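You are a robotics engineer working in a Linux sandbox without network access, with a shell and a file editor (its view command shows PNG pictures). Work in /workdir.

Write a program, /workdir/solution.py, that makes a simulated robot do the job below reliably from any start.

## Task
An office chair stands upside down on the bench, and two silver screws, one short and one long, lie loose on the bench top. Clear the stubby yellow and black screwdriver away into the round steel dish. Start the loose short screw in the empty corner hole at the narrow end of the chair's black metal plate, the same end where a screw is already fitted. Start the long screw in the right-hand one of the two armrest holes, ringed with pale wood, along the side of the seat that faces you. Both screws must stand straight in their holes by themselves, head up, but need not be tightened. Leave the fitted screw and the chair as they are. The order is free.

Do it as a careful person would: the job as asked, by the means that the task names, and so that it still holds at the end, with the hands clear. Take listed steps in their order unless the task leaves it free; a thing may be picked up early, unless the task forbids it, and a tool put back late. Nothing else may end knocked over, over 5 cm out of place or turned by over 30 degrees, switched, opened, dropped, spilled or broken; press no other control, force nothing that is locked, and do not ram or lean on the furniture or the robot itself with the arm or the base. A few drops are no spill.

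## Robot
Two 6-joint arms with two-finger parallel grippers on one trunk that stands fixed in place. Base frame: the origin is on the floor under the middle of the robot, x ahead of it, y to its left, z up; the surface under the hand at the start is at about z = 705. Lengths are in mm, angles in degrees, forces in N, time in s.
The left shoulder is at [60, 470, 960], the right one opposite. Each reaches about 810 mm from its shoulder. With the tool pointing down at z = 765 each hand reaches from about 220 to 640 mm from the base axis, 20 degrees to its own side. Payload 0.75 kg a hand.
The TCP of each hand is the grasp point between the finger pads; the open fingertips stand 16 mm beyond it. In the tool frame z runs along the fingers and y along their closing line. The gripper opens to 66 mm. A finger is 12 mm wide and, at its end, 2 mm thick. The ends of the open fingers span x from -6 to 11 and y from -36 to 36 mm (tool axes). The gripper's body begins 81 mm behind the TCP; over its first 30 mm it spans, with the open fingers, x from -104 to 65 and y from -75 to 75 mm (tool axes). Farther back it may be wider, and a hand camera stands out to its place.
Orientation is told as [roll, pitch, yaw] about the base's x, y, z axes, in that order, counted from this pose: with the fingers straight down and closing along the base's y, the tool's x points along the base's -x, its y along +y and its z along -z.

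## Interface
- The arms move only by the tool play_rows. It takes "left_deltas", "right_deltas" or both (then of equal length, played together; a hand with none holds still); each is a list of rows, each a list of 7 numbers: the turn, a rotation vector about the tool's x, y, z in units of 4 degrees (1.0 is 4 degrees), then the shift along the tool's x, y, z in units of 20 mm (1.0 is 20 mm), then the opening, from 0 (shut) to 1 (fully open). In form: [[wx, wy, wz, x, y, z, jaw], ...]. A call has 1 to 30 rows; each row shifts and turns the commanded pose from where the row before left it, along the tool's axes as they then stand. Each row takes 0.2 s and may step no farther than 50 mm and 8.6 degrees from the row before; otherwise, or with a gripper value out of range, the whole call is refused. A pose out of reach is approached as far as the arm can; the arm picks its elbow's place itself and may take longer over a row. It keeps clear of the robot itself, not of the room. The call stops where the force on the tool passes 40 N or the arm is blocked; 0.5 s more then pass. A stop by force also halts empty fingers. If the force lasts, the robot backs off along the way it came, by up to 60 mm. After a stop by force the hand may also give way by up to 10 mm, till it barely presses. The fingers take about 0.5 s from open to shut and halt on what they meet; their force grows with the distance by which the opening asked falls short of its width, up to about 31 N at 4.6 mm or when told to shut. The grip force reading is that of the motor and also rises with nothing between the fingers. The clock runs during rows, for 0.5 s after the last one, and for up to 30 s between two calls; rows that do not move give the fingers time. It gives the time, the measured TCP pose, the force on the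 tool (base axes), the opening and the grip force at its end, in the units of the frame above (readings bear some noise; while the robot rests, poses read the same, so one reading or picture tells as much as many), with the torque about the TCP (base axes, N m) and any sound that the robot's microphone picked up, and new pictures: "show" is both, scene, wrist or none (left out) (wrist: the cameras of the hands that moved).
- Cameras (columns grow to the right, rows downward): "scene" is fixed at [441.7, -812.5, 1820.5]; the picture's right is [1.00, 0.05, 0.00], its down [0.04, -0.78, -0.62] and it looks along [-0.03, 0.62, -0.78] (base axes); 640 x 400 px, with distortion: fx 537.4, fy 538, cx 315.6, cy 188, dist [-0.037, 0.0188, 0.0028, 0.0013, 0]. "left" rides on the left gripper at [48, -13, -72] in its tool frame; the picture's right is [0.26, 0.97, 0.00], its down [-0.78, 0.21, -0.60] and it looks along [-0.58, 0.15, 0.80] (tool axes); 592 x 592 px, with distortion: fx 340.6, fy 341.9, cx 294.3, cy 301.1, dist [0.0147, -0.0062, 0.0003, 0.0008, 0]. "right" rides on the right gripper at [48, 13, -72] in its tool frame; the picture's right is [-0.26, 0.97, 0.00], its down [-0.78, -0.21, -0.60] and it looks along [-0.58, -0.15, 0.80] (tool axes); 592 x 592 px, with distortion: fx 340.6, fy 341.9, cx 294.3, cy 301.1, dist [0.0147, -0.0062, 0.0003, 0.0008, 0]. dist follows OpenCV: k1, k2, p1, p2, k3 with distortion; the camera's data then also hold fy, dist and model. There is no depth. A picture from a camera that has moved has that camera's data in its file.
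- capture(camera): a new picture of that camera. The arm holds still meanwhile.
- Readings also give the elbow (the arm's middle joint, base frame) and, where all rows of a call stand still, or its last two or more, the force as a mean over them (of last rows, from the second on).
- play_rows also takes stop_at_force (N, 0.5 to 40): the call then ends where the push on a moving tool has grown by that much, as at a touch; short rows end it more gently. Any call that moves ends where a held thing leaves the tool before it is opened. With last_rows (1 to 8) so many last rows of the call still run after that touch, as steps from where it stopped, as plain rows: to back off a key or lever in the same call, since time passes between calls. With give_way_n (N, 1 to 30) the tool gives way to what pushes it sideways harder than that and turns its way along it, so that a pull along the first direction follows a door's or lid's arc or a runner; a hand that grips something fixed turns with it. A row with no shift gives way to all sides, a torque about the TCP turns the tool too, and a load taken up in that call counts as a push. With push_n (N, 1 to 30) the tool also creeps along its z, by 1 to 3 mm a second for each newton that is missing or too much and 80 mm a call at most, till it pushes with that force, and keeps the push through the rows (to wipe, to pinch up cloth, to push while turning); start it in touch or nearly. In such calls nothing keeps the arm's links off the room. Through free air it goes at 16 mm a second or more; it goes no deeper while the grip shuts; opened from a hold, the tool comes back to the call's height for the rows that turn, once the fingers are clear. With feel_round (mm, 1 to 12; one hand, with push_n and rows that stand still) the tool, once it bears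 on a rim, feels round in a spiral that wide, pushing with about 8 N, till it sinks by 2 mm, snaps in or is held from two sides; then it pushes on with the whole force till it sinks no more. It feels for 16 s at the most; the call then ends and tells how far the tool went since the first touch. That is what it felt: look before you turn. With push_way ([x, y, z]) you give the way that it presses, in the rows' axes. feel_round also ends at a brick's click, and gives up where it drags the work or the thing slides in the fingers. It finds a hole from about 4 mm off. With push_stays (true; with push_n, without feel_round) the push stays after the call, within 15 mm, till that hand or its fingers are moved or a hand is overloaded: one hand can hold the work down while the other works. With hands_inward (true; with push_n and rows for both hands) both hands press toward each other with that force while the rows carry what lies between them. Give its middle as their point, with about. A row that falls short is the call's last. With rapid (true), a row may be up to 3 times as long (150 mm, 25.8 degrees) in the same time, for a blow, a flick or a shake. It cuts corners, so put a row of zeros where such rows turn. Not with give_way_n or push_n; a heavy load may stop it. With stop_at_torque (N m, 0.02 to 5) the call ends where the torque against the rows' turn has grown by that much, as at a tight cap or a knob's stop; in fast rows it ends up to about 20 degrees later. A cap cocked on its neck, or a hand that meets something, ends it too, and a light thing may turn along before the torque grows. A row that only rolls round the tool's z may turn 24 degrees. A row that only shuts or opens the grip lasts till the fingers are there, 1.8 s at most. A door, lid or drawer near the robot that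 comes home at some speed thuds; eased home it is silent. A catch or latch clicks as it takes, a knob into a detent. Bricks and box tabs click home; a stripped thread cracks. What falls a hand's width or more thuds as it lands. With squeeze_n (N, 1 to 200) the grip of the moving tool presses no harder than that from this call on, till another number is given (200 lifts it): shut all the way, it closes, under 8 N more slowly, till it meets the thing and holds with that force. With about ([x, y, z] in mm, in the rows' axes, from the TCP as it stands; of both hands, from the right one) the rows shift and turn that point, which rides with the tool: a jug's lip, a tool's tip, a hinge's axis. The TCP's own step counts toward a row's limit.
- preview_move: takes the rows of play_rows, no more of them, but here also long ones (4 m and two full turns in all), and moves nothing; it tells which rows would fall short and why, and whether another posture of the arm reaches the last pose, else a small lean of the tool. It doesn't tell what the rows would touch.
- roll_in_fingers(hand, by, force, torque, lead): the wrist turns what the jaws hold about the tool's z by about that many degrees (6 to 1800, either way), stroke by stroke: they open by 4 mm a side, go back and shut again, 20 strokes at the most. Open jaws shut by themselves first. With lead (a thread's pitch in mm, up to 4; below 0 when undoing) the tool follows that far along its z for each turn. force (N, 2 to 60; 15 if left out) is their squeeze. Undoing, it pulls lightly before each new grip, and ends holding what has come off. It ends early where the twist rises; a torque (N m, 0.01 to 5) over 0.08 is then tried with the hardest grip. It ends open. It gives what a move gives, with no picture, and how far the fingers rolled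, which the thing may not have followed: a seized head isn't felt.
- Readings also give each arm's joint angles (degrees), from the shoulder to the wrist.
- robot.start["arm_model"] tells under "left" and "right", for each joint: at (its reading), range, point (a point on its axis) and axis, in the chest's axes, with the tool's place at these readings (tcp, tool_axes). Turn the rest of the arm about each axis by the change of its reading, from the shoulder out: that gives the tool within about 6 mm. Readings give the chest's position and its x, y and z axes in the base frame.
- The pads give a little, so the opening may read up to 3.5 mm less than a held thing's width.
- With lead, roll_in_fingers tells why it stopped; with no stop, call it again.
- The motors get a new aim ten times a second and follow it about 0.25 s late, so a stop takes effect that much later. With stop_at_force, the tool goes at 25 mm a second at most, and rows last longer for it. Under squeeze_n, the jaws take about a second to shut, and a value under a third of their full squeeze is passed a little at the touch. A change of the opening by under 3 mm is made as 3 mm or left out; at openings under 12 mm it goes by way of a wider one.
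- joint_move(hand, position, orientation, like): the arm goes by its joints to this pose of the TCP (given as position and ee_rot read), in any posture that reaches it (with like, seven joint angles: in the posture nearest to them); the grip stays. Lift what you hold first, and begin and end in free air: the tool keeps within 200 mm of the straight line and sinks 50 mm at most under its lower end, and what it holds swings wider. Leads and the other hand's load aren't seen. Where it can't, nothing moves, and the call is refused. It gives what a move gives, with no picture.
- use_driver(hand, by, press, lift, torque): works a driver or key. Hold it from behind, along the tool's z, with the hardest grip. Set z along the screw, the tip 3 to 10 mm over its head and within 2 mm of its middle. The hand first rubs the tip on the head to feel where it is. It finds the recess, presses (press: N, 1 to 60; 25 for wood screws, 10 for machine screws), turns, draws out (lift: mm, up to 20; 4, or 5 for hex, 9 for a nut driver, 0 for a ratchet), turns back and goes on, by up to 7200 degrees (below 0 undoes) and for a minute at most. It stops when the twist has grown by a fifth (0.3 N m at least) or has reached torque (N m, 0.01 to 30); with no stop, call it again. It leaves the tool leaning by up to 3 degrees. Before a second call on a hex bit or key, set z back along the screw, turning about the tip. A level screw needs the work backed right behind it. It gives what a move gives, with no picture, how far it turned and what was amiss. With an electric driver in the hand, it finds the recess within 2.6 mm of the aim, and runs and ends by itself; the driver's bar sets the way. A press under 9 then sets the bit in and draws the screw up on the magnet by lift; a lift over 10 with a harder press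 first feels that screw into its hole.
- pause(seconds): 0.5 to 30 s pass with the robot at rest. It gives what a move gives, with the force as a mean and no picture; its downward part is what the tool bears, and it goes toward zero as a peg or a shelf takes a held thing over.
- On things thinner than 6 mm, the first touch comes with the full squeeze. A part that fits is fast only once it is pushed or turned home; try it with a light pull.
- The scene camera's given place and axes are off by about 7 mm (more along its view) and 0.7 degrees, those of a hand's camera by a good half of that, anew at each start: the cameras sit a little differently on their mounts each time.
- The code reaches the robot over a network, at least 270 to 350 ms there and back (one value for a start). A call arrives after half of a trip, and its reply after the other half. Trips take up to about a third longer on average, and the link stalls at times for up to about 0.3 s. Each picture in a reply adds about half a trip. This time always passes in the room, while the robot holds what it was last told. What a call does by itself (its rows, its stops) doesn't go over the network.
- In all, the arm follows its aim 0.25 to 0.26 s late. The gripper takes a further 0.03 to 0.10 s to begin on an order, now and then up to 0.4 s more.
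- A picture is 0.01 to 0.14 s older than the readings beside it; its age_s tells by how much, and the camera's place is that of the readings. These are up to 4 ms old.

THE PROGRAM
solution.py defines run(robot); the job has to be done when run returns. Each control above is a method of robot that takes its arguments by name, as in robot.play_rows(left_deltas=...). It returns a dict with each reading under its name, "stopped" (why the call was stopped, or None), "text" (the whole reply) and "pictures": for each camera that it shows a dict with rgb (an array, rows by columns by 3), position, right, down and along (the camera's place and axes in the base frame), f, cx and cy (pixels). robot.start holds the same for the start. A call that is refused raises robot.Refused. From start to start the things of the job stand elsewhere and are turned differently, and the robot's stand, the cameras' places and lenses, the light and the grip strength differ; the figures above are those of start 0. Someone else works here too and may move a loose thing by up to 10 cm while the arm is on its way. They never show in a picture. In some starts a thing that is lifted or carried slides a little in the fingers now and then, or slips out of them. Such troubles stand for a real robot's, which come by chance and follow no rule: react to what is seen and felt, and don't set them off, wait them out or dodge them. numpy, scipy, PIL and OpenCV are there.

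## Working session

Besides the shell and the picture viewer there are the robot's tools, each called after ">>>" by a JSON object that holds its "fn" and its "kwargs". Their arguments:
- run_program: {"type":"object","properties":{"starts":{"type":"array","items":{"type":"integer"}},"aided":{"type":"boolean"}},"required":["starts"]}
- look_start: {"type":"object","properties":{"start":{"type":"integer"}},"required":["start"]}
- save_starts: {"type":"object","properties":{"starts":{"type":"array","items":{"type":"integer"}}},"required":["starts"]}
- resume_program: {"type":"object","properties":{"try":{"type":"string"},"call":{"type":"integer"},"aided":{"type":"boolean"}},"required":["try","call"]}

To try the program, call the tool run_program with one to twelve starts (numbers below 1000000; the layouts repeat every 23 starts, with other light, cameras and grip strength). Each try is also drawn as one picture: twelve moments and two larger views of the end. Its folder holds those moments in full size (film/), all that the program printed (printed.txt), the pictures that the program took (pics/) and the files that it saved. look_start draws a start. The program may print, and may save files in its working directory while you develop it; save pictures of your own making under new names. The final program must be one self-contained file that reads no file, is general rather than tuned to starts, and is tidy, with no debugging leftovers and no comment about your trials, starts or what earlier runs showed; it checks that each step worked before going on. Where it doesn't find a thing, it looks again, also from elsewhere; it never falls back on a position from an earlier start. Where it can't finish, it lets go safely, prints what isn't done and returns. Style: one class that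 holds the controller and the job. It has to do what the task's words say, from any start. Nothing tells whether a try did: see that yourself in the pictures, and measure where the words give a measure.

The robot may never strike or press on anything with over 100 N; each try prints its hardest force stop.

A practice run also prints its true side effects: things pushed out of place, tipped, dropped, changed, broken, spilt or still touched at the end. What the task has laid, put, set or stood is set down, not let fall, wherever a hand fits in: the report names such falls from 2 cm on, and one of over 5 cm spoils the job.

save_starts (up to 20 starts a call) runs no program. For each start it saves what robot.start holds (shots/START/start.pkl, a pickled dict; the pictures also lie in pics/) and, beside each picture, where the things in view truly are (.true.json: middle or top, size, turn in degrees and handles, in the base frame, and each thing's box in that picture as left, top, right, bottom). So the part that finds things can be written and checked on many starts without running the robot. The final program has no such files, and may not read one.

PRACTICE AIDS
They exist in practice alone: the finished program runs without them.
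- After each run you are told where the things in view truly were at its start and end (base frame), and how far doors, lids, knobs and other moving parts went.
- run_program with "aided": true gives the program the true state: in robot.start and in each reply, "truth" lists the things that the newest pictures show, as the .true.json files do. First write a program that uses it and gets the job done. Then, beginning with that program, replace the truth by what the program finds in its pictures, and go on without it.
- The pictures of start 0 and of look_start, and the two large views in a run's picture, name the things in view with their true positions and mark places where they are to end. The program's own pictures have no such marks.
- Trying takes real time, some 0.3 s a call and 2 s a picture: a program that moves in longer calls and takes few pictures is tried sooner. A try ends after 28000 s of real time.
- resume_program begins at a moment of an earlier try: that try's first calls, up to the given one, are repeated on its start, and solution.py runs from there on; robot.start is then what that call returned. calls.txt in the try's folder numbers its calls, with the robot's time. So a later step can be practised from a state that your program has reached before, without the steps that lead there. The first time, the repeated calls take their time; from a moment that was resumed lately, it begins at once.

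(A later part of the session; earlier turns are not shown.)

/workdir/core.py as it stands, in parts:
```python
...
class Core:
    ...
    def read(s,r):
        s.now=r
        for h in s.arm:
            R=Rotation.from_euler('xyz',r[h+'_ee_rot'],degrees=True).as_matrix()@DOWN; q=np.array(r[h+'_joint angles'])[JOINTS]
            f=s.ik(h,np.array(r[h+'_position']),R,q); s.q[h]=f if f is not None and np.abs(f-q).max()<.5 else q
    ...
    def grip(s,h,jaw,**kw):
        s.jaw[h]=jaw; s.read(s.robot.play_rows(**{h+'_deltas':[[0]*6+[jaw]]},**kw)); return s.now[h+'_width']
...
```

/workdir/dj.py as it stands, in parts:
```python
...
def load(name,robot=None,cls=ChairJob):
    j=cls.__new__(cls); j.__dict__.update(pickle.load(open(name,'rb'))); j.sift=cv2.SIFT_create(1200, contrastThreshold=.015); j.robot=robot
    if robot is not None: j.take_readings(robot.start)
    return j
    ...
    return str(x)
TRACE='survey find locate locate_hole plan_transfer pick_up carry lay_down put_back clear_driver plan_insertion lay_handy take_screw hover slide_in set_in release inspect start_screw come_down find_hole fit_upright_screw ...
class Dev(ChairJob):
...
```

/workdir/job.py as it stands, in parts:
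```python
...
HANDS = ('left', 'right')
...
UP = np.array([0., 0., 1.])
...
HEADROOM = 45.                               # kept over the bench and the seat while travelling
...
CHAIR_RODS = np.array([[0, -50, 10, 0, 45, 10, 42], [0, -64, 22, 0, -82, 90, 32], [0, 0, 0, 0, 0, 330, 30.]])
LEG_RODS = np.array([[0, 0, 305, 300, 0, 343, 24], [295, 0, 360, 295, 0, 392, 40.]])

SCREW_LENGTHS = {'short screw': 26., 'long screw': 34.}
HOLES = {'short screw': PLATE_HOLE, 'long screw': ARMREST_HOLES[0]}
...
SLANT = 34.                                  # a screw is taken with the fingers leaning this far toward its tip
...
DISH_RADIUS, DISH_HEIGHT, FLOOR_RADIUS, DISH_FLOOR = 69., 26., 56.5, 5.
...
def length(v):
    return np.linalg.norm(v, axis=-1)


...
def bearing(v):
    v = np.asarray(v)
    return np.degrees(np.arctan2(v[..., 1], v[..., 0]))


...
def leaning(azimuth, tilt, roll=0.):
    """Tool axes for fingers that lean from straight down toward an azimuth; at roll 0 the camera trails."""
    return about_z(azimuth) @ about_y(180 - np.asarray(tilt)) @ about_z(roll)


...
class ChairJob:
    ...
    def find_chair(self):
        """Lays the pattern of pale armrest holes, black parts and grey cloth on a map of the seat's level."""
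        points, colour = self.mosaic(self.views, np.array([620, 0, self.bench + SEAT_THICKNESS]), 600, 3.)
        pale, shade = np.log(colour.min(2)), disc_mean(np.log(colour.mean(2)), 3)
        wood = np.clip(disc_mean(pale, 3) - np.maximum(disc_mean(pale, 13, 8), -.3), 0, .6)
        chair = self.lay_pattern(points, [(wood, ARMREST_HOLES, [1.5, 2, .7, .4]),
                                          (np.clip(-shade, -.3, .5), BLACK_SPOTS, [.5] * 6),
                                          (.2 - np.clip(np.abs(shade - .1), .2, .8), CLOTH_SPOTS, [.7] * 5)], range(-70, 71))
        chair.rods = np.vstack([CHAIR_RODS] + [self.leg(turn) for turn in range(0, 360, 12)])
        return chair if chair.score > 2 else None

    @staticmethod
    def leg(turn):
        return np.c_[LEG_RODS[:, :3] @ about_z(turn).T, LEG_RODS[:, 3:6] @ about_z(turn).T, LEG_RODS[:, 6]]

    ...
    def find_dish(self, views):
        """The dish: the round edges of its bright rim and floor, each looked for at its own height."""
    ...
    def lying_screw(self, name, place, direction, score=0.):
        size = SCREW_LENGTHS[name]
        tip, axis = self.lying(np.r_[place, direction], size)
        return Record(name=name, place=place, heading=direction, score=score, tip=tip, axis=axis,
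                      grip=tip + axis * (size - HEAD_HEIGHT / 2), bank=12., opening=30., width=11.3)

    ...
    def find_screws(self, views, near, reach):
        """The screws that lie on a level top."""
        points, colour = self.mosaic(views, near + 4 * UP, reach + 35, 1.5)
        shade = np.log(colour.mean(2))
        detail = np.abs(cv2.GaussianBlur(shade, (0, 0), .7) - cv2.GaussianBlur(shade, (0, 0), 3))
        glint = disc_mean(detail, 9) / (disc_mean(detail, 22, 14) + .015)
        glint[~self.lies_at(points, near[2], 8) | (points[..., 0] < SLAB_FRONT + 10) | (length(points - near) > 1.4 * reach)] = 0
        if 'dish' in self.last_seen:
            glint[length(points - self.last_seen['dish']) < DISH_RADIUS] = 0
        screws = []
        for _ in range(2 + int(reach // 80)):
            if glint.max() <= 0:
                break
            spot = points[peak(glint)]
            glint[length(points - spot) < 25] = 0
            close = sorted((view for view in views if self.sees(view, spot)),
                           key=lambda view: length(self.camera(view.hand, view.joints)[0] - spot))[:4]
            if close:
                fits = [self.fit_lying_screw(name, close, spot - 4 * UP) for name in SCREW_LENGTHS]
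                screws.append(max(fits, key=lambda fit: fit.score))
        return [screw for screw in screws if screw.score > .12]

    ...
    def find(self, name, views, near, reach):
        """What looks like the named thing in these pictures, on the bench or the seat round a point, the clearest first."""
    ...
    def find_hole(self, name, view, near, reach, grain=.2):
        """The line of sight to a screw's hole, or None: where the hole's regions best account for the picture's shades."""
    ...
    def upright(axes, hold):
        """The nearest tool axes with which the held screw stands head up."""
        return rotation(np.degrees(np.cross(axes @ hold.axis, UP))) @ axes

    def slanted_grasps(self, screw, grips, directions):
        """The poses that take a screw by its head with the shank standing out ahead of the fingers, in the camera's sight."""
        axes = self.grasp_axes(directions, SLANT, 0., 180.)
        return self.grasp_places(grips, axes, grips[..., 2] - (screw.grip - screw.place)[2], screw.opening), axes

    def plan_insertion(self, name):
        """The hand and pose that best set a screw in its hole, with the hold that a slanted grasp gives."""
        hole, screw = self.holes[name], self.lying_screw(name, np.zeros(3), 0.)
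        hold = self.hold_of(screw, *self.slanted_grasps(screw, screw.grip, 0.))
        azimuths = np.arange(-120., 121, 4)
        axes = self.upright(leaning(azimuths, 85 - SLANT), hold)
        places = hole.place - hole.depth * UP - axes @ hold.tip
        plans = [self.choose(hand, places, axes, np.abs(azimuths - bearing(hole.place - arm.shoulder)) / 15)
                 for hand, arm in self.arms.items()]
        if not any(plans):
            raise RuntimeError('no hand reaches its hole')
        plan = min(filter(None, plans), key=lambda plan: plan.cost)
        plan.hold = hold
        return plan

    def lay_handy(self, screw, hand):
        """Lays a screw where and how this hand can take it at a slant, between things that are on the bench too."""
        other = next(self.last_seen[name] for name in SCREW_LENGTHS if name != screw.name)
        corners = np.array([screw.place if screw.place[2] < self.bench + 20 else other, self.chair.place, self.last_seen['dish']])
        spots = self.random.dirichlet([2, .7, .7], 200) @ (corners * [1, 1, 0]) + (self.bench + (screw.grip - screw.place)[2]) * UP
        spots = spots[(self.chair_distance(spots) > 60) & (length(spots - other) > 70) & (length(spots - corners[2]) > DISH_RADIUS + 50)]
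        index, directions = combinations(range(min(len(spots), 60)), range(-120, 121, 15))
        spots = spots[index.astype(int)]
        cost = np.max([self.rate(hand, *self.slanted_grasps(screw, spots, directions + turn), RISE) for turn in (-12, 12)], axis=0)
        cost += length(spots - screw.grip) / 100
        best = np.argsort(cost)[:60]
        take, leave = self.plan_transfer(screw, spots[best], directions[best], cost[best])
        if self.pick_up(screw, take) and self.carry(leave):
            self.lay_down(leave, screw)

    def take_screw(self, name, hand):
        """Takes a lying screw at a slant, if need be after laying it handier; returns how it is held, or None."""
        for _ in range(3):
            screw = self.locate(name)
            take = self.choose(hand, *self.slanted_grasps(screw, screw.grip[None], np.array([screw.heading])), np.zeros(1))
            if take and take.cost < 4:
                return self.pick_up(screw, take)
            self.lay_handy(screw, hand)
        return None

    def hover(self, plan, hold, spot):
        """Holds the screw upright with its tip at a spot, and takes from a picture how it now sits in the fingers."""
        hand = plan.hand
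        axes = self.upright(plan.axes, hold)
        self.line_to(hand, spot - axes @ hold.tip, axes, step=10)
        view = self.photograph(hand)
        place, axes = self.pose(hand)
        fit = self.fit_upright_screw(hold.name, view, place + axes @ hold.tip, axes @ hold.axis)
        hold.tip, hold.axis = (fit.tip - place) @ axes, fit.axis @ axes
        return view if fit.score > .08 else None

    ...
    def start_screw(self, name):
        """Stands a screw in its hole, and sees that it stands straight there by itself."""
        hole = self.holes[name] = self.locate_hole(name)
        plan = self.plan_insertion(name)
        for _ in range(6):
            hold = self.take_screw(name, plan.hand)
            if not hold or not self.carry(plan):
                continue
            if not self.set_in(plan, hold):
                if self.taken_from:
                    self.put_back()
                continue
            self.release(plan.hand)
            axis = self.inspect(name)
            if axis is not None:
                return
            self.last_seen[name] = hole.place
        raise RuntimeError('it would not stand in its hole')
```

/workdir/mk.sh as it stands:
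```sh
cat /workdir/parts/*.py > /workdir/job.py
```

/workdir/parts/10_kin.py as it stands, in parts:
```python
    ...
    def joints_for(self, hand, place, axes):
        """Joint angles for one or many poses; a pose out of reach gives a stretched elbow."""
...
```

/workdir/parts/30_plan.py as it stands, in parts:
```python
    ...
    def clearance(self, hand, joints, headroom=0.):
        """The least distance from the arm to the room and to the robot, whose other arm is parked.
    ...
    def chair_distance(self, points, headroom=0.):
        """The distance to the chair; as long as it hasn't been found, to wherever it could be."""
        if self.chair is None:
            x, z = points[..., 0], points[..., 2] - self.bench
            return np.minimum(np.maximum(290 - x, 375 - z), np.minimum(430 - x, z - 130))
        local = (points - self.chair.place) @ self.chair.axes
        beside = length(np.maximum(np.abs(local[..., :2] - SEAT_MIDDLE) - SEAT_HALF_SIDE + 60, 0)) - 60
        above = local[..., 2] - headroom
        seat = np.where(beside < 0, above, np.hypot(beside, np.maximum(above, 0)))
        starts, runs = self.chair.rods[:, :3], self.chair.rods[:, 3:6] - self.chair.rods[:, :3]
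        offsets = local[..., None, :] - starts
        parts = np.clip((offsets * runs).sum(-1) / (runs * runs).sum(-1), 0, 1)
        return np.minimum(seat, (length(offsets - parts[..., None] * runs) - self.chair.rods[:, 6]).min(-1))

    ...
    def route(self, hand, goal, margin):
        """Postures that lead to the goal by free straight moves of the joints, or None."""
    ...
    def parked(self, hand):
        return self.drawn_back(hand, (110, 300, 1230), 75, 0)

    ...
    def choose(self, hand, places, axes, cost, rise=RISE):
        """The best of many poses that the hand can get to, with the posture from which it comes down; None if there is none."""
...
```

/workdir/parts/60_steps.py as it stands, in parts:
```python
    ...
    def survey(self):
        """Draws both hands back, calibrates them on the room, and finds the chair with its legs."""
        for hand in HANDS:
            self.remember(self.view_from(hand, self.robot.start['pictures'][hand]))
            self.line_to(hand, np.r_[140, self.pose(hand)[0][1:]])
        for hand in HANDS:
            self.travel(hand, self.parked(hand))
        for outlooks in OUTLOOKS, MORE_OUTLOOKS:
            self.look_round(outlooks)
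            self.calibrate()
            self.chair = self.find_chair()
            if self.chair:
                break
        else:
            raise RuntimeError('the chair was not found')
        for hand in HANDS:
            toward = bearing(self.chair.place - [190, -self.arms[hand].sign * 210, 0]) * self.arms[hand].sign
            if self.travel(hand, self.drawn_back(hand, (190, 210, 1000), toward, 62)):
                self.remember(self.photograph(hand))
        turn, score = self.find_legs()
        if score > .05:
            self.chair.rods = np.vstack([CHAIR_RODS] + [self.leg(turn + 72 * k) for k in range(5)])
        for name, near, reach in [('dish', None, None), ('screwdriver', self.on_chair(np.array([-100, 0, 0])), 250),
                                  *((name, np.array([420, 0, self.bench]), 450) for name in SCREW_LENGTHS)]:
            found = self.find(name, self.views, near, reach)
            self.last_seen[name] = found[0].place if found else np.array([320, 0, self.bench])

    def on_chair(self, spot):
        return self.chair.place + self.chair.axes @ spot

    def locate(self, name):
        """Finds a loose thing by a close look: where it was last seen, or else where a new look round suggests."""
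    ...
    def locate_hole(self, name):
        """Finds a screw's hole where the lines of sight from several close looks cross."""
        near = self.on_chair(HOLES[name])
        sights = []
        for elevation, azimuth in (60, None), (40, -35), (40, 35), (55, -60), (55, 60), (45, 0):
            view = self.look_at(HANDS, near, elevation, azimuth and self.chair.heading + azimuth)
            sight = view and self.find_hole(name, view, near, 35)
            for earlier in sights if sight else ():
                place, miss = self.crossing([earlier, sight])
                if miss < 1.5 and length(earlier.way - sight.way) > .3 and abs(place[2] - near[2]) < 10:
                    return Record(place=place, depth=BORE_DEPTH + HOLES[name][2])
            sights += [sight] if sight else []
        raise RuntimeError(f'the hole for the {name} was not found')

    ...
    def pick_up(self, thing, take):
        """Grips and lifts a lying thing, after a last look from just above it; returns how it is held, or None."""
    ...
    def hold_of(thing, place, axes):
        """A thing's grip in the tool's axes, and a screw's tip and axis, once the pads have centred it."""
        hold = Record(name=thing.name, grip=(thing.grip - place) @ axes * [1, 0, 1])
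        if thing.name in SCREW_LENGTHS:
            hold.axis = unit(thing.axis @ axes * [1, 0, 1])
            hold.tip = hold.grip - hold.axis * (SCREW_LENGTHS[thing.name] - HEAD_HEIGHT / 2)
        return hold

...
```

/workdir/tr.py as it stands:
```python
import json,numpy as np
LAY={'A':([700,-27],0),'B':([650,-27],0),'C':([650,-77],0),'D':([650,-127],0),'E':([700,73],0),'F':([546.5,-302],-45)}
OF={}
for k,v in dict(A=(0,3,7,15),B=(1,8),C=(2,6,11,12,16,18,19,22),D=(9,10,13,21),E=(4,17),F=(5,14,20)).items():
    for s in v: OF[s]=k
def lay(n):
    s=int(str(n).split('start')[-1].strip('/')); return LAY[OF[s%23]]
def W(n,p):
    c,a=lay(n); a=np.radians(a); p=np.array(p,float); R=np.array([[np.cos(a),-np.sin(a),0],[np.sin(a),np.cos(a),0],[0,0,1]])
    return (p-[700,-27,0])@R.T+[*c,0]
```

```bash
cd /workdir && cat > t15.py <<'E'
from dj import *
from tr import W,lay
for s in (5,20,0,9):
    j=load(f'runs/028_start{s}/state.pkl'); j.last_seen={}; j.obstacles=[]; j.holes={}
    if s==5: print({k:v for k,v in j.arms['left'].__dict__.items() if k in('upper','fore','hand','bend')})
    name='short screw'; hole=W(s,[641,80,788.])
    screw=j.lying_screw(name,np.zeros(3),0.); hold=j.hold_of(screw,*j.slanted_grasps(screw,screw.grip,0.))
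    az=np.arange(-70.,71,10); axes=j.upright(leaning(az,51),hold); places=hole-8*UP-axes@hold.tip
    for hand in HANDS:
        w=j.joints_for(hand,places,axes); print(s,hand,'radial %.0f'%bearing(hole-j.arms[hand].shoulder))
        es=[j.joints_for(hand,places+r*UP,axes) for r in (85,60)]
        for k in np.flatnonzero(w[:,2]>38): print('  ',az[k],w[k].round(),j.clearance(hand,w[k]).round(),*[(e[k].round()[[2,4]],float(j.clearance(hand,e[k],HEADROOM).round())) for e in es])
E
python t15.py | sed 's/array//g'
```

```text
{'upper': np.float64(305.82480278747835), 'fore': np.float64(300.02136590583007), 'hand': np.float64(199.71932805815266), 'bend': np.float64(11.22819877360244)}
5 left radial -51
5 right radial 29
   -50.0 [ 44.  65.  42. -48.  81. 105.] -100.0 (([39., 88.]), -100.0) (([41., 86.]), -100.0)
   -40.0 [ 44.  57.  58. -52.  69. 105.] 16.0 (([56., 75.]), 0.0) (([57., 73.]), 3.0)
   -30.0 [ 43.  52.  69. -56.  58. 104.] 2.0 (([67., 64.]), -7.0) (([68., 62.]), -6.0)
   -20.0 [ 42.  47.  78. -62.  48. 103.] -8.0 (([77., 53.]), -10.0) (([78., 51.]), -11.0)
   -10.0 [ 40.  44.  86. -68.  38. 103.] -17.0 (([84., 43.]), -19.0) (([85., 41.]), -15.0)
   0.0 [ 38.  41.  91. -76.  28. 103.] -25.0 (([90., 32.]), -31.0) (([91., 30.]), -28.0)
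   10.0 [ 35.  39.  96. -87.  18. 105.] -32.0 (([94., 22.]), -40.0) (([95., 20.]), -41.0)
   20.0 [  32.   38.   98. -106.    9.  115.] -100.0 (([97., 13.]), -48.0) (([97., 10.]), -100.0)
   30.0 [  28.   38.   99.  160.    4. -161.] -100.0 (([97.,  8.]), -100.0) (([98.,  5.]), -100.0)
   40.0 [  25.   38.   98.  100.   11. -110.] -100.0 (([96., 15.]), -65.0) (([97., 13.]), -74.0)
   50.0 [  22.   39.   95.   84.   21. -104.] -62.0 (([93., 25.]), -75.0) (([94., 23.]), -79.0)
   60.0 [  19.   42.   90.   74.   30. -103.] -67.0 (([89., 35.]), -75.0) (([90., 33.]), -69.0)
   70.0 [  17.   45.   84.   66.   40. -103.] -64.0 (([82., 45.]), -62.0) (([83., 43.]), -54.0)
20 left radial -52
20 right radial 29
   -50.0 [ 44.  65.  42. -48.  81. 105.] -100.0 (([39., 88.]), -100.0) (([41., 86.]), -100.0)
   -40.0 [ 44.  57.  58. -52.  69. 105.] 10.0 (([56., 75.]), -5.0) (([57., 73.]), -2.0)
   -30.0 [ 43.  52.  69. -56.  58. 104.] -4.0 (([68., 64.]), -9.0) (([69., 62.]), -9.0)
   -20.0 [ 42.  47.  78. -62.  48. 103.] -12.0 (([77., 53.]), -13.0) (([78., 51.]), -12.0)
   -10.0 [ 40.  44.  86. -68.  38. 103.] -19.0 (([84., 43.]), -25.0) (([85., 41.]), -21.0)
   0.0 [ 38.  41.  92. -77.  28. 103.] -26.0 (([90., 32.]), -35.0) (([91., 30.]), -34.0)
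   10.0 [ 35.  39.  96. -87.  18. 105.] -36.0 (([94., 22.]), -42.0) (([95., 20.]), -45.0)
   20.0 [  32.   38.   98. -107.    9.  115.] -100.0 (([97., 13.]), -49.0) (([98., 10.]), -100.0)
   30.0 [  28.   37.   99.  160.    4. -162.] -100.0 (([97.,  8.]), -100.0) (([98.,  5.]), -100.0)
   40.0 [  25.   38.   98.  100.   11. -111.] -100.0 (([96., 15.]), -63.0) (([97., 13.]), -76.0)
   50.0 [  22.   39.   95.   84.   21. -104.] -62.0 (([93., 24.]), -71.0) (([94., 23.]), -82.0)
   60.0 [  19.   42.   90.   74.   30. -103.] -57.0 (([89., 35.]), -73.0) (([90., 33.]), -71.0)
   70.0 [  17.   44.   84.   67.   40. -103.] -65.0 (([83., 45.]), -65.0) (([84., 43.]), -65.0)
0 left radial -34
   -70.0 [ 25.  64.  44.  47.  45. -72.] 16.0 (([41., 52.]), -100.0) (([43., 50.]), -100.0)
   -60.0 [ 27.  59.  54.  47.  34. -65.] 16.0 (([52., 41.]), 48.0) (([53., 38.]), 31.0)
   -50.0 [ 29.  56.  60.  40.  24. -52.] 16.0 (([58., 32.]), 50.0) (([59., 29.]), 31.0)
   -40.0 [ 32.  55.  63.  21.  16. -26.] 16.0 (([61., 26.]), 52.0) (([62., 23.]), 31.0)
   -30.0 [ 35.  55.  63. -14.  15.  17.] 16.0 (([61., 25.]), 53.0) (([63., 22.]), 31.0)
   -20.0 [ 38.  56.  61. -38.  22.  48.] 16.0 (([59., 30.]), 54.0) (([60., 27.]), 31.0)
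   -10.0 [ 40.  58.  56. -46.  31.  63.] 16.0 (([54., 39.]), 55.0) (([55., 36.]), 31.0)
   0.0 [ 43.  63.  47. -47.  43.  70.] 16.0 (([44., 50.]), 55.0) (([46., 47.]), 31.0)
0 right radial 43
9 left radial -43
   -70.0 [ 36.  67.  39.  40.  40. -58.] -100.0 (([36., 48.]), -100.0) (([38., 45.]), -100.0)
   -60.0 [ 38.  62.  48.  34.  29. -46.] 16.0 (([45., 38.]), 43.0) (([47., 35.]), 31.0)
   -50.0 [ 41.  60.  52.  18.  22. -24.] 16.0 (([50., 31.]), 44.0) (([51., 28.]), 31.0)
   -40.0 [43. 60. 53. -7. 20.  9.] 16.0 (([50., 30.]), 46.0) (([52., 27.]), 31.0)
   -30.0 [ 46.  61.  50. -28.  25.  37.] 16.0 (([48., 34.]), 47.0) (([49., 31.]), 31.0)
   -20.0 [ 49.  64.  44. -38.  35.  53.] 16.0 (([41., 43.]), -100.0) (([43., 40.]), -100.0)
9 right radial 40
   0.0 [ 50.  66.  41. -48.  50.  74.] -100.0 (([38., 57.]), -100.0) (([40., 54.]), -100.0)
   10.0 [ 48.  60.  53. -48.  38.  70.] 16.0 (([50., 45.]), 13.0) (([52., 42.]), 31.0)
   20.0 [ 46.  56.  60. -45.  27.  60.] 16.0 (([58., 34.]), 13.0) (([59., 32.]), 31.0)
   30.0 [ 43.  54.  64. -33.  18.  41.] 16.0 (([62., 27.]), 14.0) (([63., 24.]), 31.0)
   40.0 [40. 54. 65. -1. 14.  1.] 16.0 (([63., 24.]), 18.0) (([64., 21.]), 31.0)
   50.0 [ 38.  54.  64.  32.  18. -39.] 16.0 (([62., 27.]), 18.0) (([63., 24.]), 18.0)
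   60.0 [ 35.  56.  60.  45.  26. -60.] 3.0 (([58., 34.]), 3.0) (([59., 31.]), 3.0)
   70.0 [ 32.  60.  53.  48.  37. -69.] -11.0 (([51., 44.]), -11.0) (([52., 42.]), -11.0)
```

```bash
cd /workdir && cat > ed.py <<'E'
def sub(p,old,new,n=1):
    s=open(p).read(); assert old in s,(p,old); open(p,'w').write(s.replace(old,new,n))
def cut(p,first,last,new):
    s=open(p).read(); a=s.index(first); b=s.index(last,a) if last else len(s); open(p,'w').write(s[:a]+new+s[b:])
H,K,M,P,C,F,S,T=['parts/%s.py'%n for n in ('00_head','10_kin','20_motion','30_plan','40_cam','50_find','60_steps','70_screws')]
E
python - <<'E'
from ed import *
sub(F,"self.last_seen['dish']) < DISH_RADIUS] = 0","self.last_seen['dish']) < DISH_RADIUS + 15] = 0")
cut(S,"        for name, near, reach in [('dish'","    def on_chair",'''        self.last_seen = dict.fromkeys(('dish', 'screwdriver', *SCREW_LENGTHS), (self.chair.place * [.5, .5, 0] + self.bench * UP))
        for dish in self.find_dish(self.views):
            self.last_seen['dish'] = dish.place
        things = self.find('screwdriver', self.views, self.on_chair(np.array([-100, 0, 0])), 250)
        things += self.find_screws(self.views, np.array([420, 0, self.bench]), 450)
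        for thing in sorted(things, key=lambda thing: thing.score):
            self.last_seen[thing.name] = thing.place

''')
sub(F,"""        if 'dish' in self.last_seen:
            glint[length""","""        glint[length""")
sub(S,"""            sight = view and self.find_hole(name, view, near, 35)""","""            sight = view and self.find_hole(name, view, near, 25)""")
sub(S,"""            sights += [sight] if sight else []
""","""            if sight:
                sights.append(sight)
                near = sights[0].place
""")
cut(T,"    def plan_insertion(","    def lay_handy(",'''    def plan_insertions(self, name):
        """For each hand that can set a screw in its hole, the best pose, with the hold that a slanted grasp gives.

        If a leg of the chair is in the way of both, the berth that the legs are given is narrowed.
        """
        hole, screw = self.holes[name], self.lying_screw(name, np.zeros(3), 0.)
        hold = self.hold_of(screw, *self.slanted_grasps(screw, screw.grip, 0.))
        azimuths = np.arange(-120., 121, 2)
        axes = self.upright(leaning(azimuths, 85 - SLANT), hold)
        places = hole.place - hole.depth * UP - axes @ hold.tip
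        for self.chair.berth in LEG_BERTH, LEG_BERTH / 2, 0.:
            plans = [self.choose(hand, places, axes, np.abs(azimuths - bearing(hole.place - arm.shoulder)) / 30, 60.)
                     for hand, arm in self.arms.items()]
            if any(plans):
                return sorted(filter(None, plans), key=lambda plan: plan.cost)
        raise RuntimeError('no hand reaches its hole')

''')
cut(T,"    def take_screw(","    def hover(",'''    def take_screw(self, name, plans):
        """Takes a lying screw at a slant, if need be after laying it handier; returns the plan for that hand and the hold."""
        for _ in range(3):
            screw = self.locate(name)
            for plan in plans:
                take = self.choose(plan.hand, *self.slanted_grasps(screw, screw.grip[None], np.array([screw.heading])), np.zeros(1))
                if take and take.cost < 4 and plan.cost < plans[0].cost + 3:
                    return plan, self.pick_up(screw, take)
            self.lay_handy(screw, plans[0].hand)
        return plans[0], None

''')
sub(T,"""        plan = self.plan_insertion(name)
        for _ in range(6):
            hold = self.take_screw(name, plan.hand)""","""        plans = self.plan_insertions(name)
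        for _ in range(6):
            plan, hold = self.take_screw(name, plans)""")
sub(H,"""LEG_RODS = np.array([[0, 0, 305, 300, 0, 343, 24], [295, 0, 360, 295, 0, 392, 40.]])
""","""LEG_RODS = np.array([[0, 0, 305, 300, 0, 343, 12], [295, 0, 360, 295, 0, 392, 22.]])
LEG_BERTH = 18.                              # added to the legs' radii, as their place is known only roughly
""")
sub(P,"""        return np.minimum(seat, (length(offsets - parts[..., None] * runs) - self.chair.rods[:, 6]).min(-1))""",
"""        radii = self.chair.rods[:, 6] + self.chair.berth * (np.arange(len(runs)) >= len(CHAIR_RODS))
        return np.minimum(seat, (length(offsets - parts[..., None] * runs) - radii).min(-1))""")
sub(F,"""        chair.rods = np.vstack([CHAIR_RODS] + [self.leg(turn) for turn in range(0, 360, 12)])
""","""        chair.rods = np.vstack([CHAIR_RODS] + [self.leg(turn) for turn in range(0, 360, 12)])
        chair.berth = LEG_BERTH
""")
E
sh mk.sh; sed -i 's/plan_insertion /plan_insertions /' dj.py
cat > t14.py <<'E'
from dj import *
from tr import W,lay
for s in (5,20,9,1,2):
    j=load(f'runs/028_start{s}/state.pkl'); j.last_seen={}; j.obstacles=[]; j.holes={}; j.chair.berth=18; j.chair.rods[3::2,6]=12; j.chair.rods[4::2,6]=22
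    t=time.time(); j.last_seen['dish']=j.find('dish',j.views[:16],None,None)[0].place
    f=j.find_screws(j.views[:16],np.array([420,0,705.]),450); print(s,[(x.name,x.place.round(),round(x.heading),round(x.score,2)) for x in f],time.time()-t)
    for name in SCREW_LENGTHS:
        j.holes[name]=Record(place=j.on_chair(HOLES[name]),depth=5+HOLES[name][2]); ps=j.plan_insertions(name)
        for p in ps:
            sc=[x for x in f if x.name==name][0]; d=j.choose(p.hand, *j.slanted_grasps(sc, sc.grip[None], np.array([sc.heading])), np.zeros(1))
            j.arms[p.hand].joints=d.entry if d else j.parked(p.hand); t=time.time(); r=j.route(p.hand,p.entry,20)
            print('  ',name,p.hand,'%.1f az %.0f'%(p.cost,bearing(p.axes[:,2])),p.entry.round(),'berth',j.chair.berth,'direct',d and round(d.cost,1),'route',r and len(r),'%.1f'%(time.time()-t))
E
python t14.py | sed 's/array//g;s/np.float64//g'
```

```text
5 [('long screw', ([372.,  31., 709.]), -67, np.float32(0.27)), ('short screw', ([452.,  67., 709.]), 12, np.float32(0.31))] 10.47792911529541
   short screw right 7.6 az -54 [ 43.  58.  45. -47.  87. 104.] berth 18.0 direct None route 2 0.4
   long screw right 0.8 az 24 [  51.    7.  138. -117.   23.  137.] berth 18.0 direct None route 1 0.0
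   long screw left 3.4 az -64 [65. 57. 46. -1. 28.  2.] berth 18.0 direct None route 2 0.1
20 [('long screw', ([360.,  39., 707.]), -67, np.float32(0.26)), ('short screw', ([438.,  77., 707.]), 15, np.float32(0.28))] 9.962947845458984
   short screw right 7.5 az -50 [ 45.  57.  45. -47.  85. 103.] berth 18.0 direct None route 2 0.5
   long screw right 0.7 az 28 [  50.    6.  138. -124.   21.  141.] berth 18.0 direct None route 1 0.0
   long screw left 3.1 az -46 [ 70.  58.  44. -32.  35.  43.] berth 18.0 direct None route 2 0.1
9 [('short screw', ([314.,  66., 704.]), 61, np.float32(0.32)), ('long screw', ([283., -15., 706.]), -24, np.float32(0.35))] 9.019382238388062
   short screw right 2.3 az 16 [ 46.  50.  60. -42.  34.  58.] berth 18.0 direct None route 3 1.3
   short screw left 3.9 az -44 [43. 56. 48.  1. 28. -2.] berth 18.0 direct 2.7 route 2 0.1
   long screw right 0.9 az 10 [ 49.  19. 118. -88.  28. 116.] berth 18.0 direct None route 1 0.0
1 [('short screw', ([313., 168., 708.]), 59, np.float32(0.33)), ('short screw', ([ 799., -484.,  712.]), 51, np.float32(0.24)), ('long screw', ([285.,  84., 704.]), -25, np.float32(0.22)), ('long screw', ([ 460., -480.,  707.]), -88, np.float32(0.18))] 9.182080745697021
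   short screw left 1.9 az -10 [ 45.  46.  68. -48.  34.  68.] berth 18.0 direct 1.3 route 2 0.1
   long screw left 0.9 az -26 [ 62.  47.  66. -51.  35.  71.] berth 18.0 direct None route 2 0.1
   long screw right 1.0 az 14 [ 56.  29. 100. -73.  32. 101.] berth 18.0 direct None route 1 0.0
2 [('short screw', ([315., 117., 708.]), 59, np.float32(0.3)), ('long screw', ([286.,  35., 708.]), -23, np.float32(0.24))] 9.18870234489441
   short screw left 2.7 az -18 [ 46.  51.  57. -39.  34.  54.] berth 18.0 direct 1.4 route 2 0.1
   short screw right 3.8 az 42 [43. 55. 51. -1. 27.  2.] berth 18.0 direct 2.9 route 2 0.1
   long screw right 1.0 az 12 [ 53.  24. 109. -80.  30. 108.] berth 18.0 direct None route 1 0.0
   long screw left 2.3 az -34 [ 62.  54.  51. -39.  35.  52.] berth 18.0 direct None route 2 0.1
```

>>> {"fn": "run_program", "kwargs": {"starts": [1,9], "aided": true}}

```text
start 1: the program ran to its end; ended at 674 s after 286 calls; force stops 0; side effects: none; picture: runs/029_start1/film.png
truly, at the start (base frame, mm): stubby screwdriver middle [465.0, -56.0, 801.0], turned -17.0 degrees; screw dish middle [264.0, -156.0, 718.0], turned -110.0 degrees; short screw middle [314.0, 169.0, 710.0], turned 0.0 degrees; near left plate hole top [591.0, 80.0, 780.0], turned -102.0 degrees; long screw middle [285.0, 86.0, 710.0], turned -90.0 degrees; near right armrest hole top [460.0, -65.0, 780.0], turned -102.0 degrees; castor middle [349.0, -2.0, 1167.0], turned -102.0 degrees; castor socket middle [518.0, -296.0, 1135.0], turned to 0.0 degrees (shut 0.0, open 360.0); gas lift middle [650.0, -27.0, 1061.0], slid to -0.0 (shut -100.0, open 0.0); five-star base middle [650.0, -27.0, 1120.0], turned to -0.0 degrees (shut 0.0, open 360.0);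 tension knob middle [650.0, -101.0, 852.0], turned to 360.0 degrees (shut 0.0, open 1440.0)
truly, at the end (base frame, mm): stubby screwdriver middle [268.0, -148.0, 725.0], turned 121.0 degrees; screw dish middle [264.0, -156.0, 718.0], turned -110.0 degrees; short screw middle [314.0, 169.0, 710.0], turned 0.0 degrees; near left plate hole top [591.0, 80.0, 780.0], turned -102.0 degrees; long screw middle [285.0, 86.0, 710.0], turned -90.0 degrees; near right armrest hole top [460.0, -65.0, 780.0], turned -102.0 degrees; castor middle [349.0, -2.0, 1167.0], turned -102.0 degrees; tilt mechanism middle [650.0, -21.0, 803.0], turned -90.0 degrees; chair seat middle [668.0, -13.0, 745.0], turned -102.0 degrees; tilt housing middle [650.0, -34.0, 840.0], turned to -0.0 degrees (shut 0.0, open 12.0); castor socket middle [518.0, -296.0, 1135.0], turned to 0.0 degrees (shut 0.0, open 360.0); tension knob middle [650.0, -101.0, 852.0], turned to 360.0 degrees (shut 0.0, open 1440.0); red screwdriver middle [644.0, 143.0, 800.0], turned 174.0 degrees; short screw middle [709.0, 80.0, 779.0], turned -82.0 degrees
truly, parts that move: castor socket turns from 0 (shut) to 360 (open) degrees: 0 at the start, 0 to 0 on the way, 0 at the end; gas lift slides from -100 (shut) to 0 (open) mm: -0 at the start, -0 to -0 on the way, -0 at the end; five-star base turns from 0 (shut) to 360 (open) degrees: -0 at the start, -0 to -0 on the way, -0 at the end; tension knob turns from 0 (shut) to 1440 (open) degrees: 360 at the start, 360 to 360 on the way, 360 at the end; tilt housing turns from 0 (shut) to 12 (open) degrees: -0 at the start, -0 to -0 on the way, -0 at the end; height lever turns from 0 (shut) to 12 (open) degrees: -0 at the start, -0 to -0 on the way, -0 at the end
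582 s

start 9: the program ran to its end; ended at 1018 s after 596 calls; force stops 0; side effects: none; picture: runs/029_start9/film.png
truly, at the start (base frame, mm): stubby screwdriver middle [465.0, -156.0, 801.0], turned -17.0 degrees; screw dish middle [249.0, -186.0, 718.0], turned -166.0 degrees; short screw middle [314.0, 69.0, 710.0], turned 0.0 degrees; near left plate hole top [591.0, -20.0, 780.0], turned -102.0 degrees; long screw middle [285.0, -14.0, 710.0], turned -90.0 degrees; near right armrest hole top [460.0, -165.0, 780.0], turned -102.0 degrees; castor socket middle [517.0, -396.0, 1135.0], turned to 0.0 degrees (shut 0.0, open 360.0); gas lift middle [650.0, -127.0, 1061.0], slid to -0.0 (shut -100.0, open 0.0); five-star base middle [650.0, -127.0, 1120.0], turned to -0.0 degrees (shut 0.0, open 360.0); red screwdriver middle [644.0, 43.0, 800.0], turned 174.0 degrees; tension knob middle [650.0, -201.0, 852.0], turned to 360.0 degrees (shut 0.0, open 1440.0); tilt housing middle [650.0, -134.0, 840.0], turned to -0.0 degrees (shut 0.0, open 12.0); short screw middle [709.0, -20.0, 779.0], turned -82.0 degrees; tilt mechanism middle [650.0, -121.0, 803.0], turned -90.0 degrees; chair seat middle [668.0, -113.0, 745.0], turned -102.0 degrees; height lever middle [747.0, -102.0, 845.0], turned to -0.0 degrees (shut 0.0, open 12.0)
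truly, at the end (base frame, mm): stubby screwdriver middle [244.0, -194.0, 726.0], turned -57.0 degrees; screw dish middle [250.0, -190.0, 718.0], turned -166.0 degrees; short screw middle [315.0, 68.0, 710.0], turned -2.0 degrees; near left plate hole top [591.0, -20.0, 780.0], turned -102.0 degrees; long screw middle [285.0, -14.0, 710.0], turned -90.0 degrees; near right armrest hole top [460.0, -165.0, 780.0], turned -102.0 degrees; castor middle [349.0, -102.0, 1167.0], turned -102.0 degrees; tilt mechanism middle [650.0, -121.0, 803.0], turned -90.0 degrees; chair seat middle [668.0, -113.0, 745.0], turned -102.0 degrees; tilt housing middle [650.0, -134.0, 840.0], turned to -0.0 degrees (shut 0.0, open 12.0); tension knob middle [650.0, -201.0, 852.0], turned to 360.0 degrees (shut 0.0, open 1440.0); red screwdriver middle [644.0, 43.0, 800.0], turned 174.0 degrees; short screw middle [709.0, -20.0, 779.0], turned -82.0 degrees
truly, parts that move: castor socket turns from 0 (shut) to 360 (open) degrees: 0 at the start, 0 to 0 on the way, 0 at the end; gas lift slides from -100 (shut) to 0 (open) mm: -0 at the start, -0.1 to -0 on the way, -0.1 at the end; five-star base turns from 0 (shut) to 360 (open) degrees: -0 at the start, -0 to -0 on the way, -0 at the end; tension knob turns from 0 (shut) to 1440 (open) degrees: 360 at the start, 360 to 360 on the way, 360 at the end; tilt housing turns from 0 (shut) to 12 (open) degrees: -0 at the start, -0 to -0 on the way, -0 at the end; height lever turns from 0 (shut) to 12 (open) degrees: -0 at the start, -0 to -0 on the way, -0 at the end
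999 s
```

```bash
cd /workdir; cut -c1-230 runs/029_start1/log.txt | head -90
```

```text
  calibrate = None @30 0s
  find_dish = [{name=dish place=[258.,-156.,705.] score=0.53}] @35 2s
  find[screwdriver, [<view left 0>, <view right 1>, <view right 2>, <view right 3>,..]] = [{name=screwdriver place=[440.5,-61.3,785.] heading=232 score=3.99 grip=[440.5,-61.3,800.5]}] @35 1s
survey = None @35 88s
MARK survey call 35
>clear_driver  @35
  >locate dish @35
      find_dish = [{name=dish place=[260.,-156.,705.] score=0.55}] @37 1s
    find[dish, [<view right 16>]] = [{name=dish place=[260.,-156.,705.] score=0.55}] @37 1s
  locate = {name=dish place=[260.,-156.,705.] score=0.55} @37 12s
  >locate screwdriver @37
    find[screwdriver, [<view right 17>]] = [{name=screwdriver place=[446.5,-44.8,785.] heading=328 score=4.52 grip=[446.5,-44.8,800.5]}] @40 0s
  locate = {name=screwdriver place=[446.5,-44.8,785.] heading=328 score=4.52 grip=[446.5,-44.8,800.5]} @40 10s
  plan_transfer = [{hand=right place=[445.3,-46.7,808.4] cost=3.03 entry=[46.6,37.1,67.9,3.6,59.3,77.2]}, {hand=right place=[268.,-169.9,733.7] cost=0.00 entry=[55.3,18.,116.,0.,46.,-64.7]}] @40 0s
  >pick_up  @40
    set_jaws[54.00] = 54.00 @43 1s
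    find[screwdriver, [<view right 18>]] = [{name=screwdriver place=[446.5,-46.3,785.] heading=324 score=4.49 grip=[446.5,-46.3,800.5]}] @45 0s
    come_down[[445.2,-48.1,808.4]] = -1.72 @51 5s
    set_jaws[0] = 32.60 @52 2s
  pick_up = {name=screwdriver grip=[-0.3,0.,8.2]} @54 20s
  carry = True @56 7s
  find_dish = [{name=dish place=[260.,-156.,705.] score=0.28}] @57 1s
    come_down[[268.,-169.9,733.7]] = -1.17 @76 22s
    set_jaws[45.00] = 44.60 @77 1s
    set_jaws[66.00] = 65.70 @79 1s
  lay_down = None @79 25s
  >locate dish @79
      find_dish = [{name=dish place=[260.,-156.,705.] score=0.56}] @81 1s
    find[dish, [<view right 20>]] = [{name=dish place=[260.,-156.,705.] score=0.56}] @81 1s
  locate = {name=dish place=[260.,-156.,705.] score=0.56} @81 8s
  >locate screwdriver @81
    find[screwdriver, [<view right 21>]] = [{name=screwdriver place=[276.9,-164.8,705.] heading=120 score=4.79 grip=[276.9,-164.8,720.5]}] @83 0s
  locate = {name=screwdriver place=[276.9,-164.8,705.] heading=120 score=4.79 grip=[276.9,-164.8,720.5]} @83 5s
clear_driver = None @83 89s
calibrate = None @83 0s
MARK driver call 83
>start_screw short screw @83
  >locate_hole short screw @83
    find_hole[<view left 22>] = {way=[0.59,-0.01,-0.81] place=[590.1,74.4,788.] score=0.86} @86 0s
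    find_hole[<view left 23>] = {way=[0.55,-0.49,-0.68] place=[590.3,73.4,788.] score=0.78} @88 0s
  locate_hole = {place=[589.1,74.4,789.4] depth=8.00} @88 19s
  plan_insertions = [{hand=left place=[585.1,82.7,811.2] cost=1.64 entry=[29.,44.7,69.8,49.,34.,-69.]}] @88 0s
    >locate short screw @88
      find[short screw, [<view left 24>]] = [{name=short screw place=[313.9,165.4,705.] heading=59.55 score=0.21 tip=[320.4,176.5,708.] axis=[-0.5,-0.85,0.15] grip=[308.4,156.,711.6]}] @90 1s
    locate = {name=short screw place=[313.9,165.4,705.] heading=59.55 score=0.21 tip=[320.4,176.5,708.] axis=[-0.5,-0.85,0.15] grip=[308.4,156.,711.6]} @90 7s
    >pick_up  @90
      set_jaws[30.00] = 30.00 @92 1s
      find[short screw, [<view left 25>]] = [] @94 0s
      set_jaws[66.00] = 66.00 @96 1s
    pick_up = None @96 8s
  take_screw = [{hand=left place=[585.1,82.7,811.2] cost=1.64 entry=[29.,44.7,69.8,49.,34.,-69.]}, None] @96 15s
    >locate short screw @96
      find[short screw, [<view left 26>]] = [{name=short screw place=[313.9,164.7,705.] heading=59.80 score=0.20 tip=[320.4,175.8,708.] axis=[-0.5,-0.85,0.15] grip=[308.4,155.3,711.6]}] @98 1s
    locate = {name=short screw place=[313.9,164.7,705.] heading=59.80 score=0.20 tip=[320.4,175.8,708.] axis=[-0.5,-0.85,0.15] grip=[308.4,155.3,711.6]} @98 4s
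    >pick_up  @98
      set_jaws[30.00] = 30.00 @100 1s
      find[short screw, [<view left 27>]] = [] @102 0s
      set_jaws[66.00] = 66.00 @104 1s
    pick_up = None @104 8s
  take_screw = [{hand=left place=[585.1,82.7,811.2] cost=1.64 entry=[29.,44.7,69.8,49.,34.,-69.]}, None] @104 12s
    >locate short screw @104
      find[short screw, [<view left 28>]] = [{name=short screw place=[314.1,165.3,705.] heading=58.39 score=0.23 tip=[320.9,176.3,708.] axis=[-0.52,-0.84,0.15] grip=[308.4,156.1,711.6]}] @106 1s
    locate = {name=short screw place=[314.1,165.3,705.] heading=58.39 score=0.23 tip=[320.9,176.3,708.] axis=[-0.52,-0.84,0.15] grip=[308.4,156.1,711.6]} @106 4s
    >pick_up  @106
      set_jaws[30.00] = 30.00 @108 1s
      find[short screw, [<view left 29>]] = [] @110 0s
      set_jaws[66.00] = 66.00 @112 1s
    pick_up = None @112 8s
  take_screw = [{hand=left place=[585.1,82.7,811.2] cost=1.64 entry=[29.,44.7,69.8,49.,34.,-69.]}, None] @112 12s
    >locate short screw @112
      find[short screw, [<view left 30>]] = [{name=short screw place=[313.5,164.9,705.] heading=59.15 score=0.20 tip=[320.1,175.9,708.] axis=[-0.51,-0.85,0.15] grip=[307.9,155.5,711.6]}] @114 1s
    locate = {name=short screw place=[313.5,164.9,705.] heading=59.15 score=0.20 tip=[320.1,175.9,708.] axis=[-0.51,-0.85,0.15] grip=[307.9,155.5,711.6]} @114 3s
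    >pick_up  @114
      set_jaws[30.00] = 30.00 @116 1s
      find[short screw, [<view left 31>]] = [] @118 0s
      set_jaws[66.00] = 66.00 @120 1s
    pick_up = None @120 8s
  take_screw = [{hand=left place=[585.1,82.7,811.2] cost=1.64 entry=[29.,44.7,69.8,49.,34.,-69.]}, None] @120 11s
    >locate short screw @120
      find[short screw, [<view left 32>]] = [{name=short screw place=[313.8,164.8,705.] heading=60.35 score=0.21 tip=[320.1,176.,708.] axis=[-0.49,-0.86,0.15] grip=[308.4,155.3,711.6]}] @122 1s
    locate = {name=short screw place=[313.8,164.8,705.] heading=60.35 score=0.21 tip=[320.1,176.,708.] axis=[-0.49,-0.86,0.15] grip=[308.4,155.3,711.6]} @122 4s
    >pick_up  @122
      set_jaws[30.00] = 30.00 @124 1s
      find[short screw, [<view left 33>]] = [] @126 0s
      set_jaws[66.00] = 66.00 @128 1s
    pick_up = None @128 7s
  take_screw = [{hand=left place=[585.1,82.7,811.2] cost=1.64 entry=[29.,44.7,69.8,49.,34.,-69.]}, None] @128 11s
    >locate short screw @128
      find[short screw, [<view left 34>]] = [{name=short screw place=[314.,165.3,705.] heading=60.69 score=0.22 tip=[320.3,176.5,708.] axis=[-0.48,-0.86,0.15] grip=[308.7,155.8,711.6]}] @130 1s
    locate = {name=short screw place=[314.,165.3,705.] heading=60.69 score=0.22 tip=[320.3,176.5,708.] axis=[-0.48,-0.86,0.15] grip=[308.7,155.8,711.6]} @130 4s
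```

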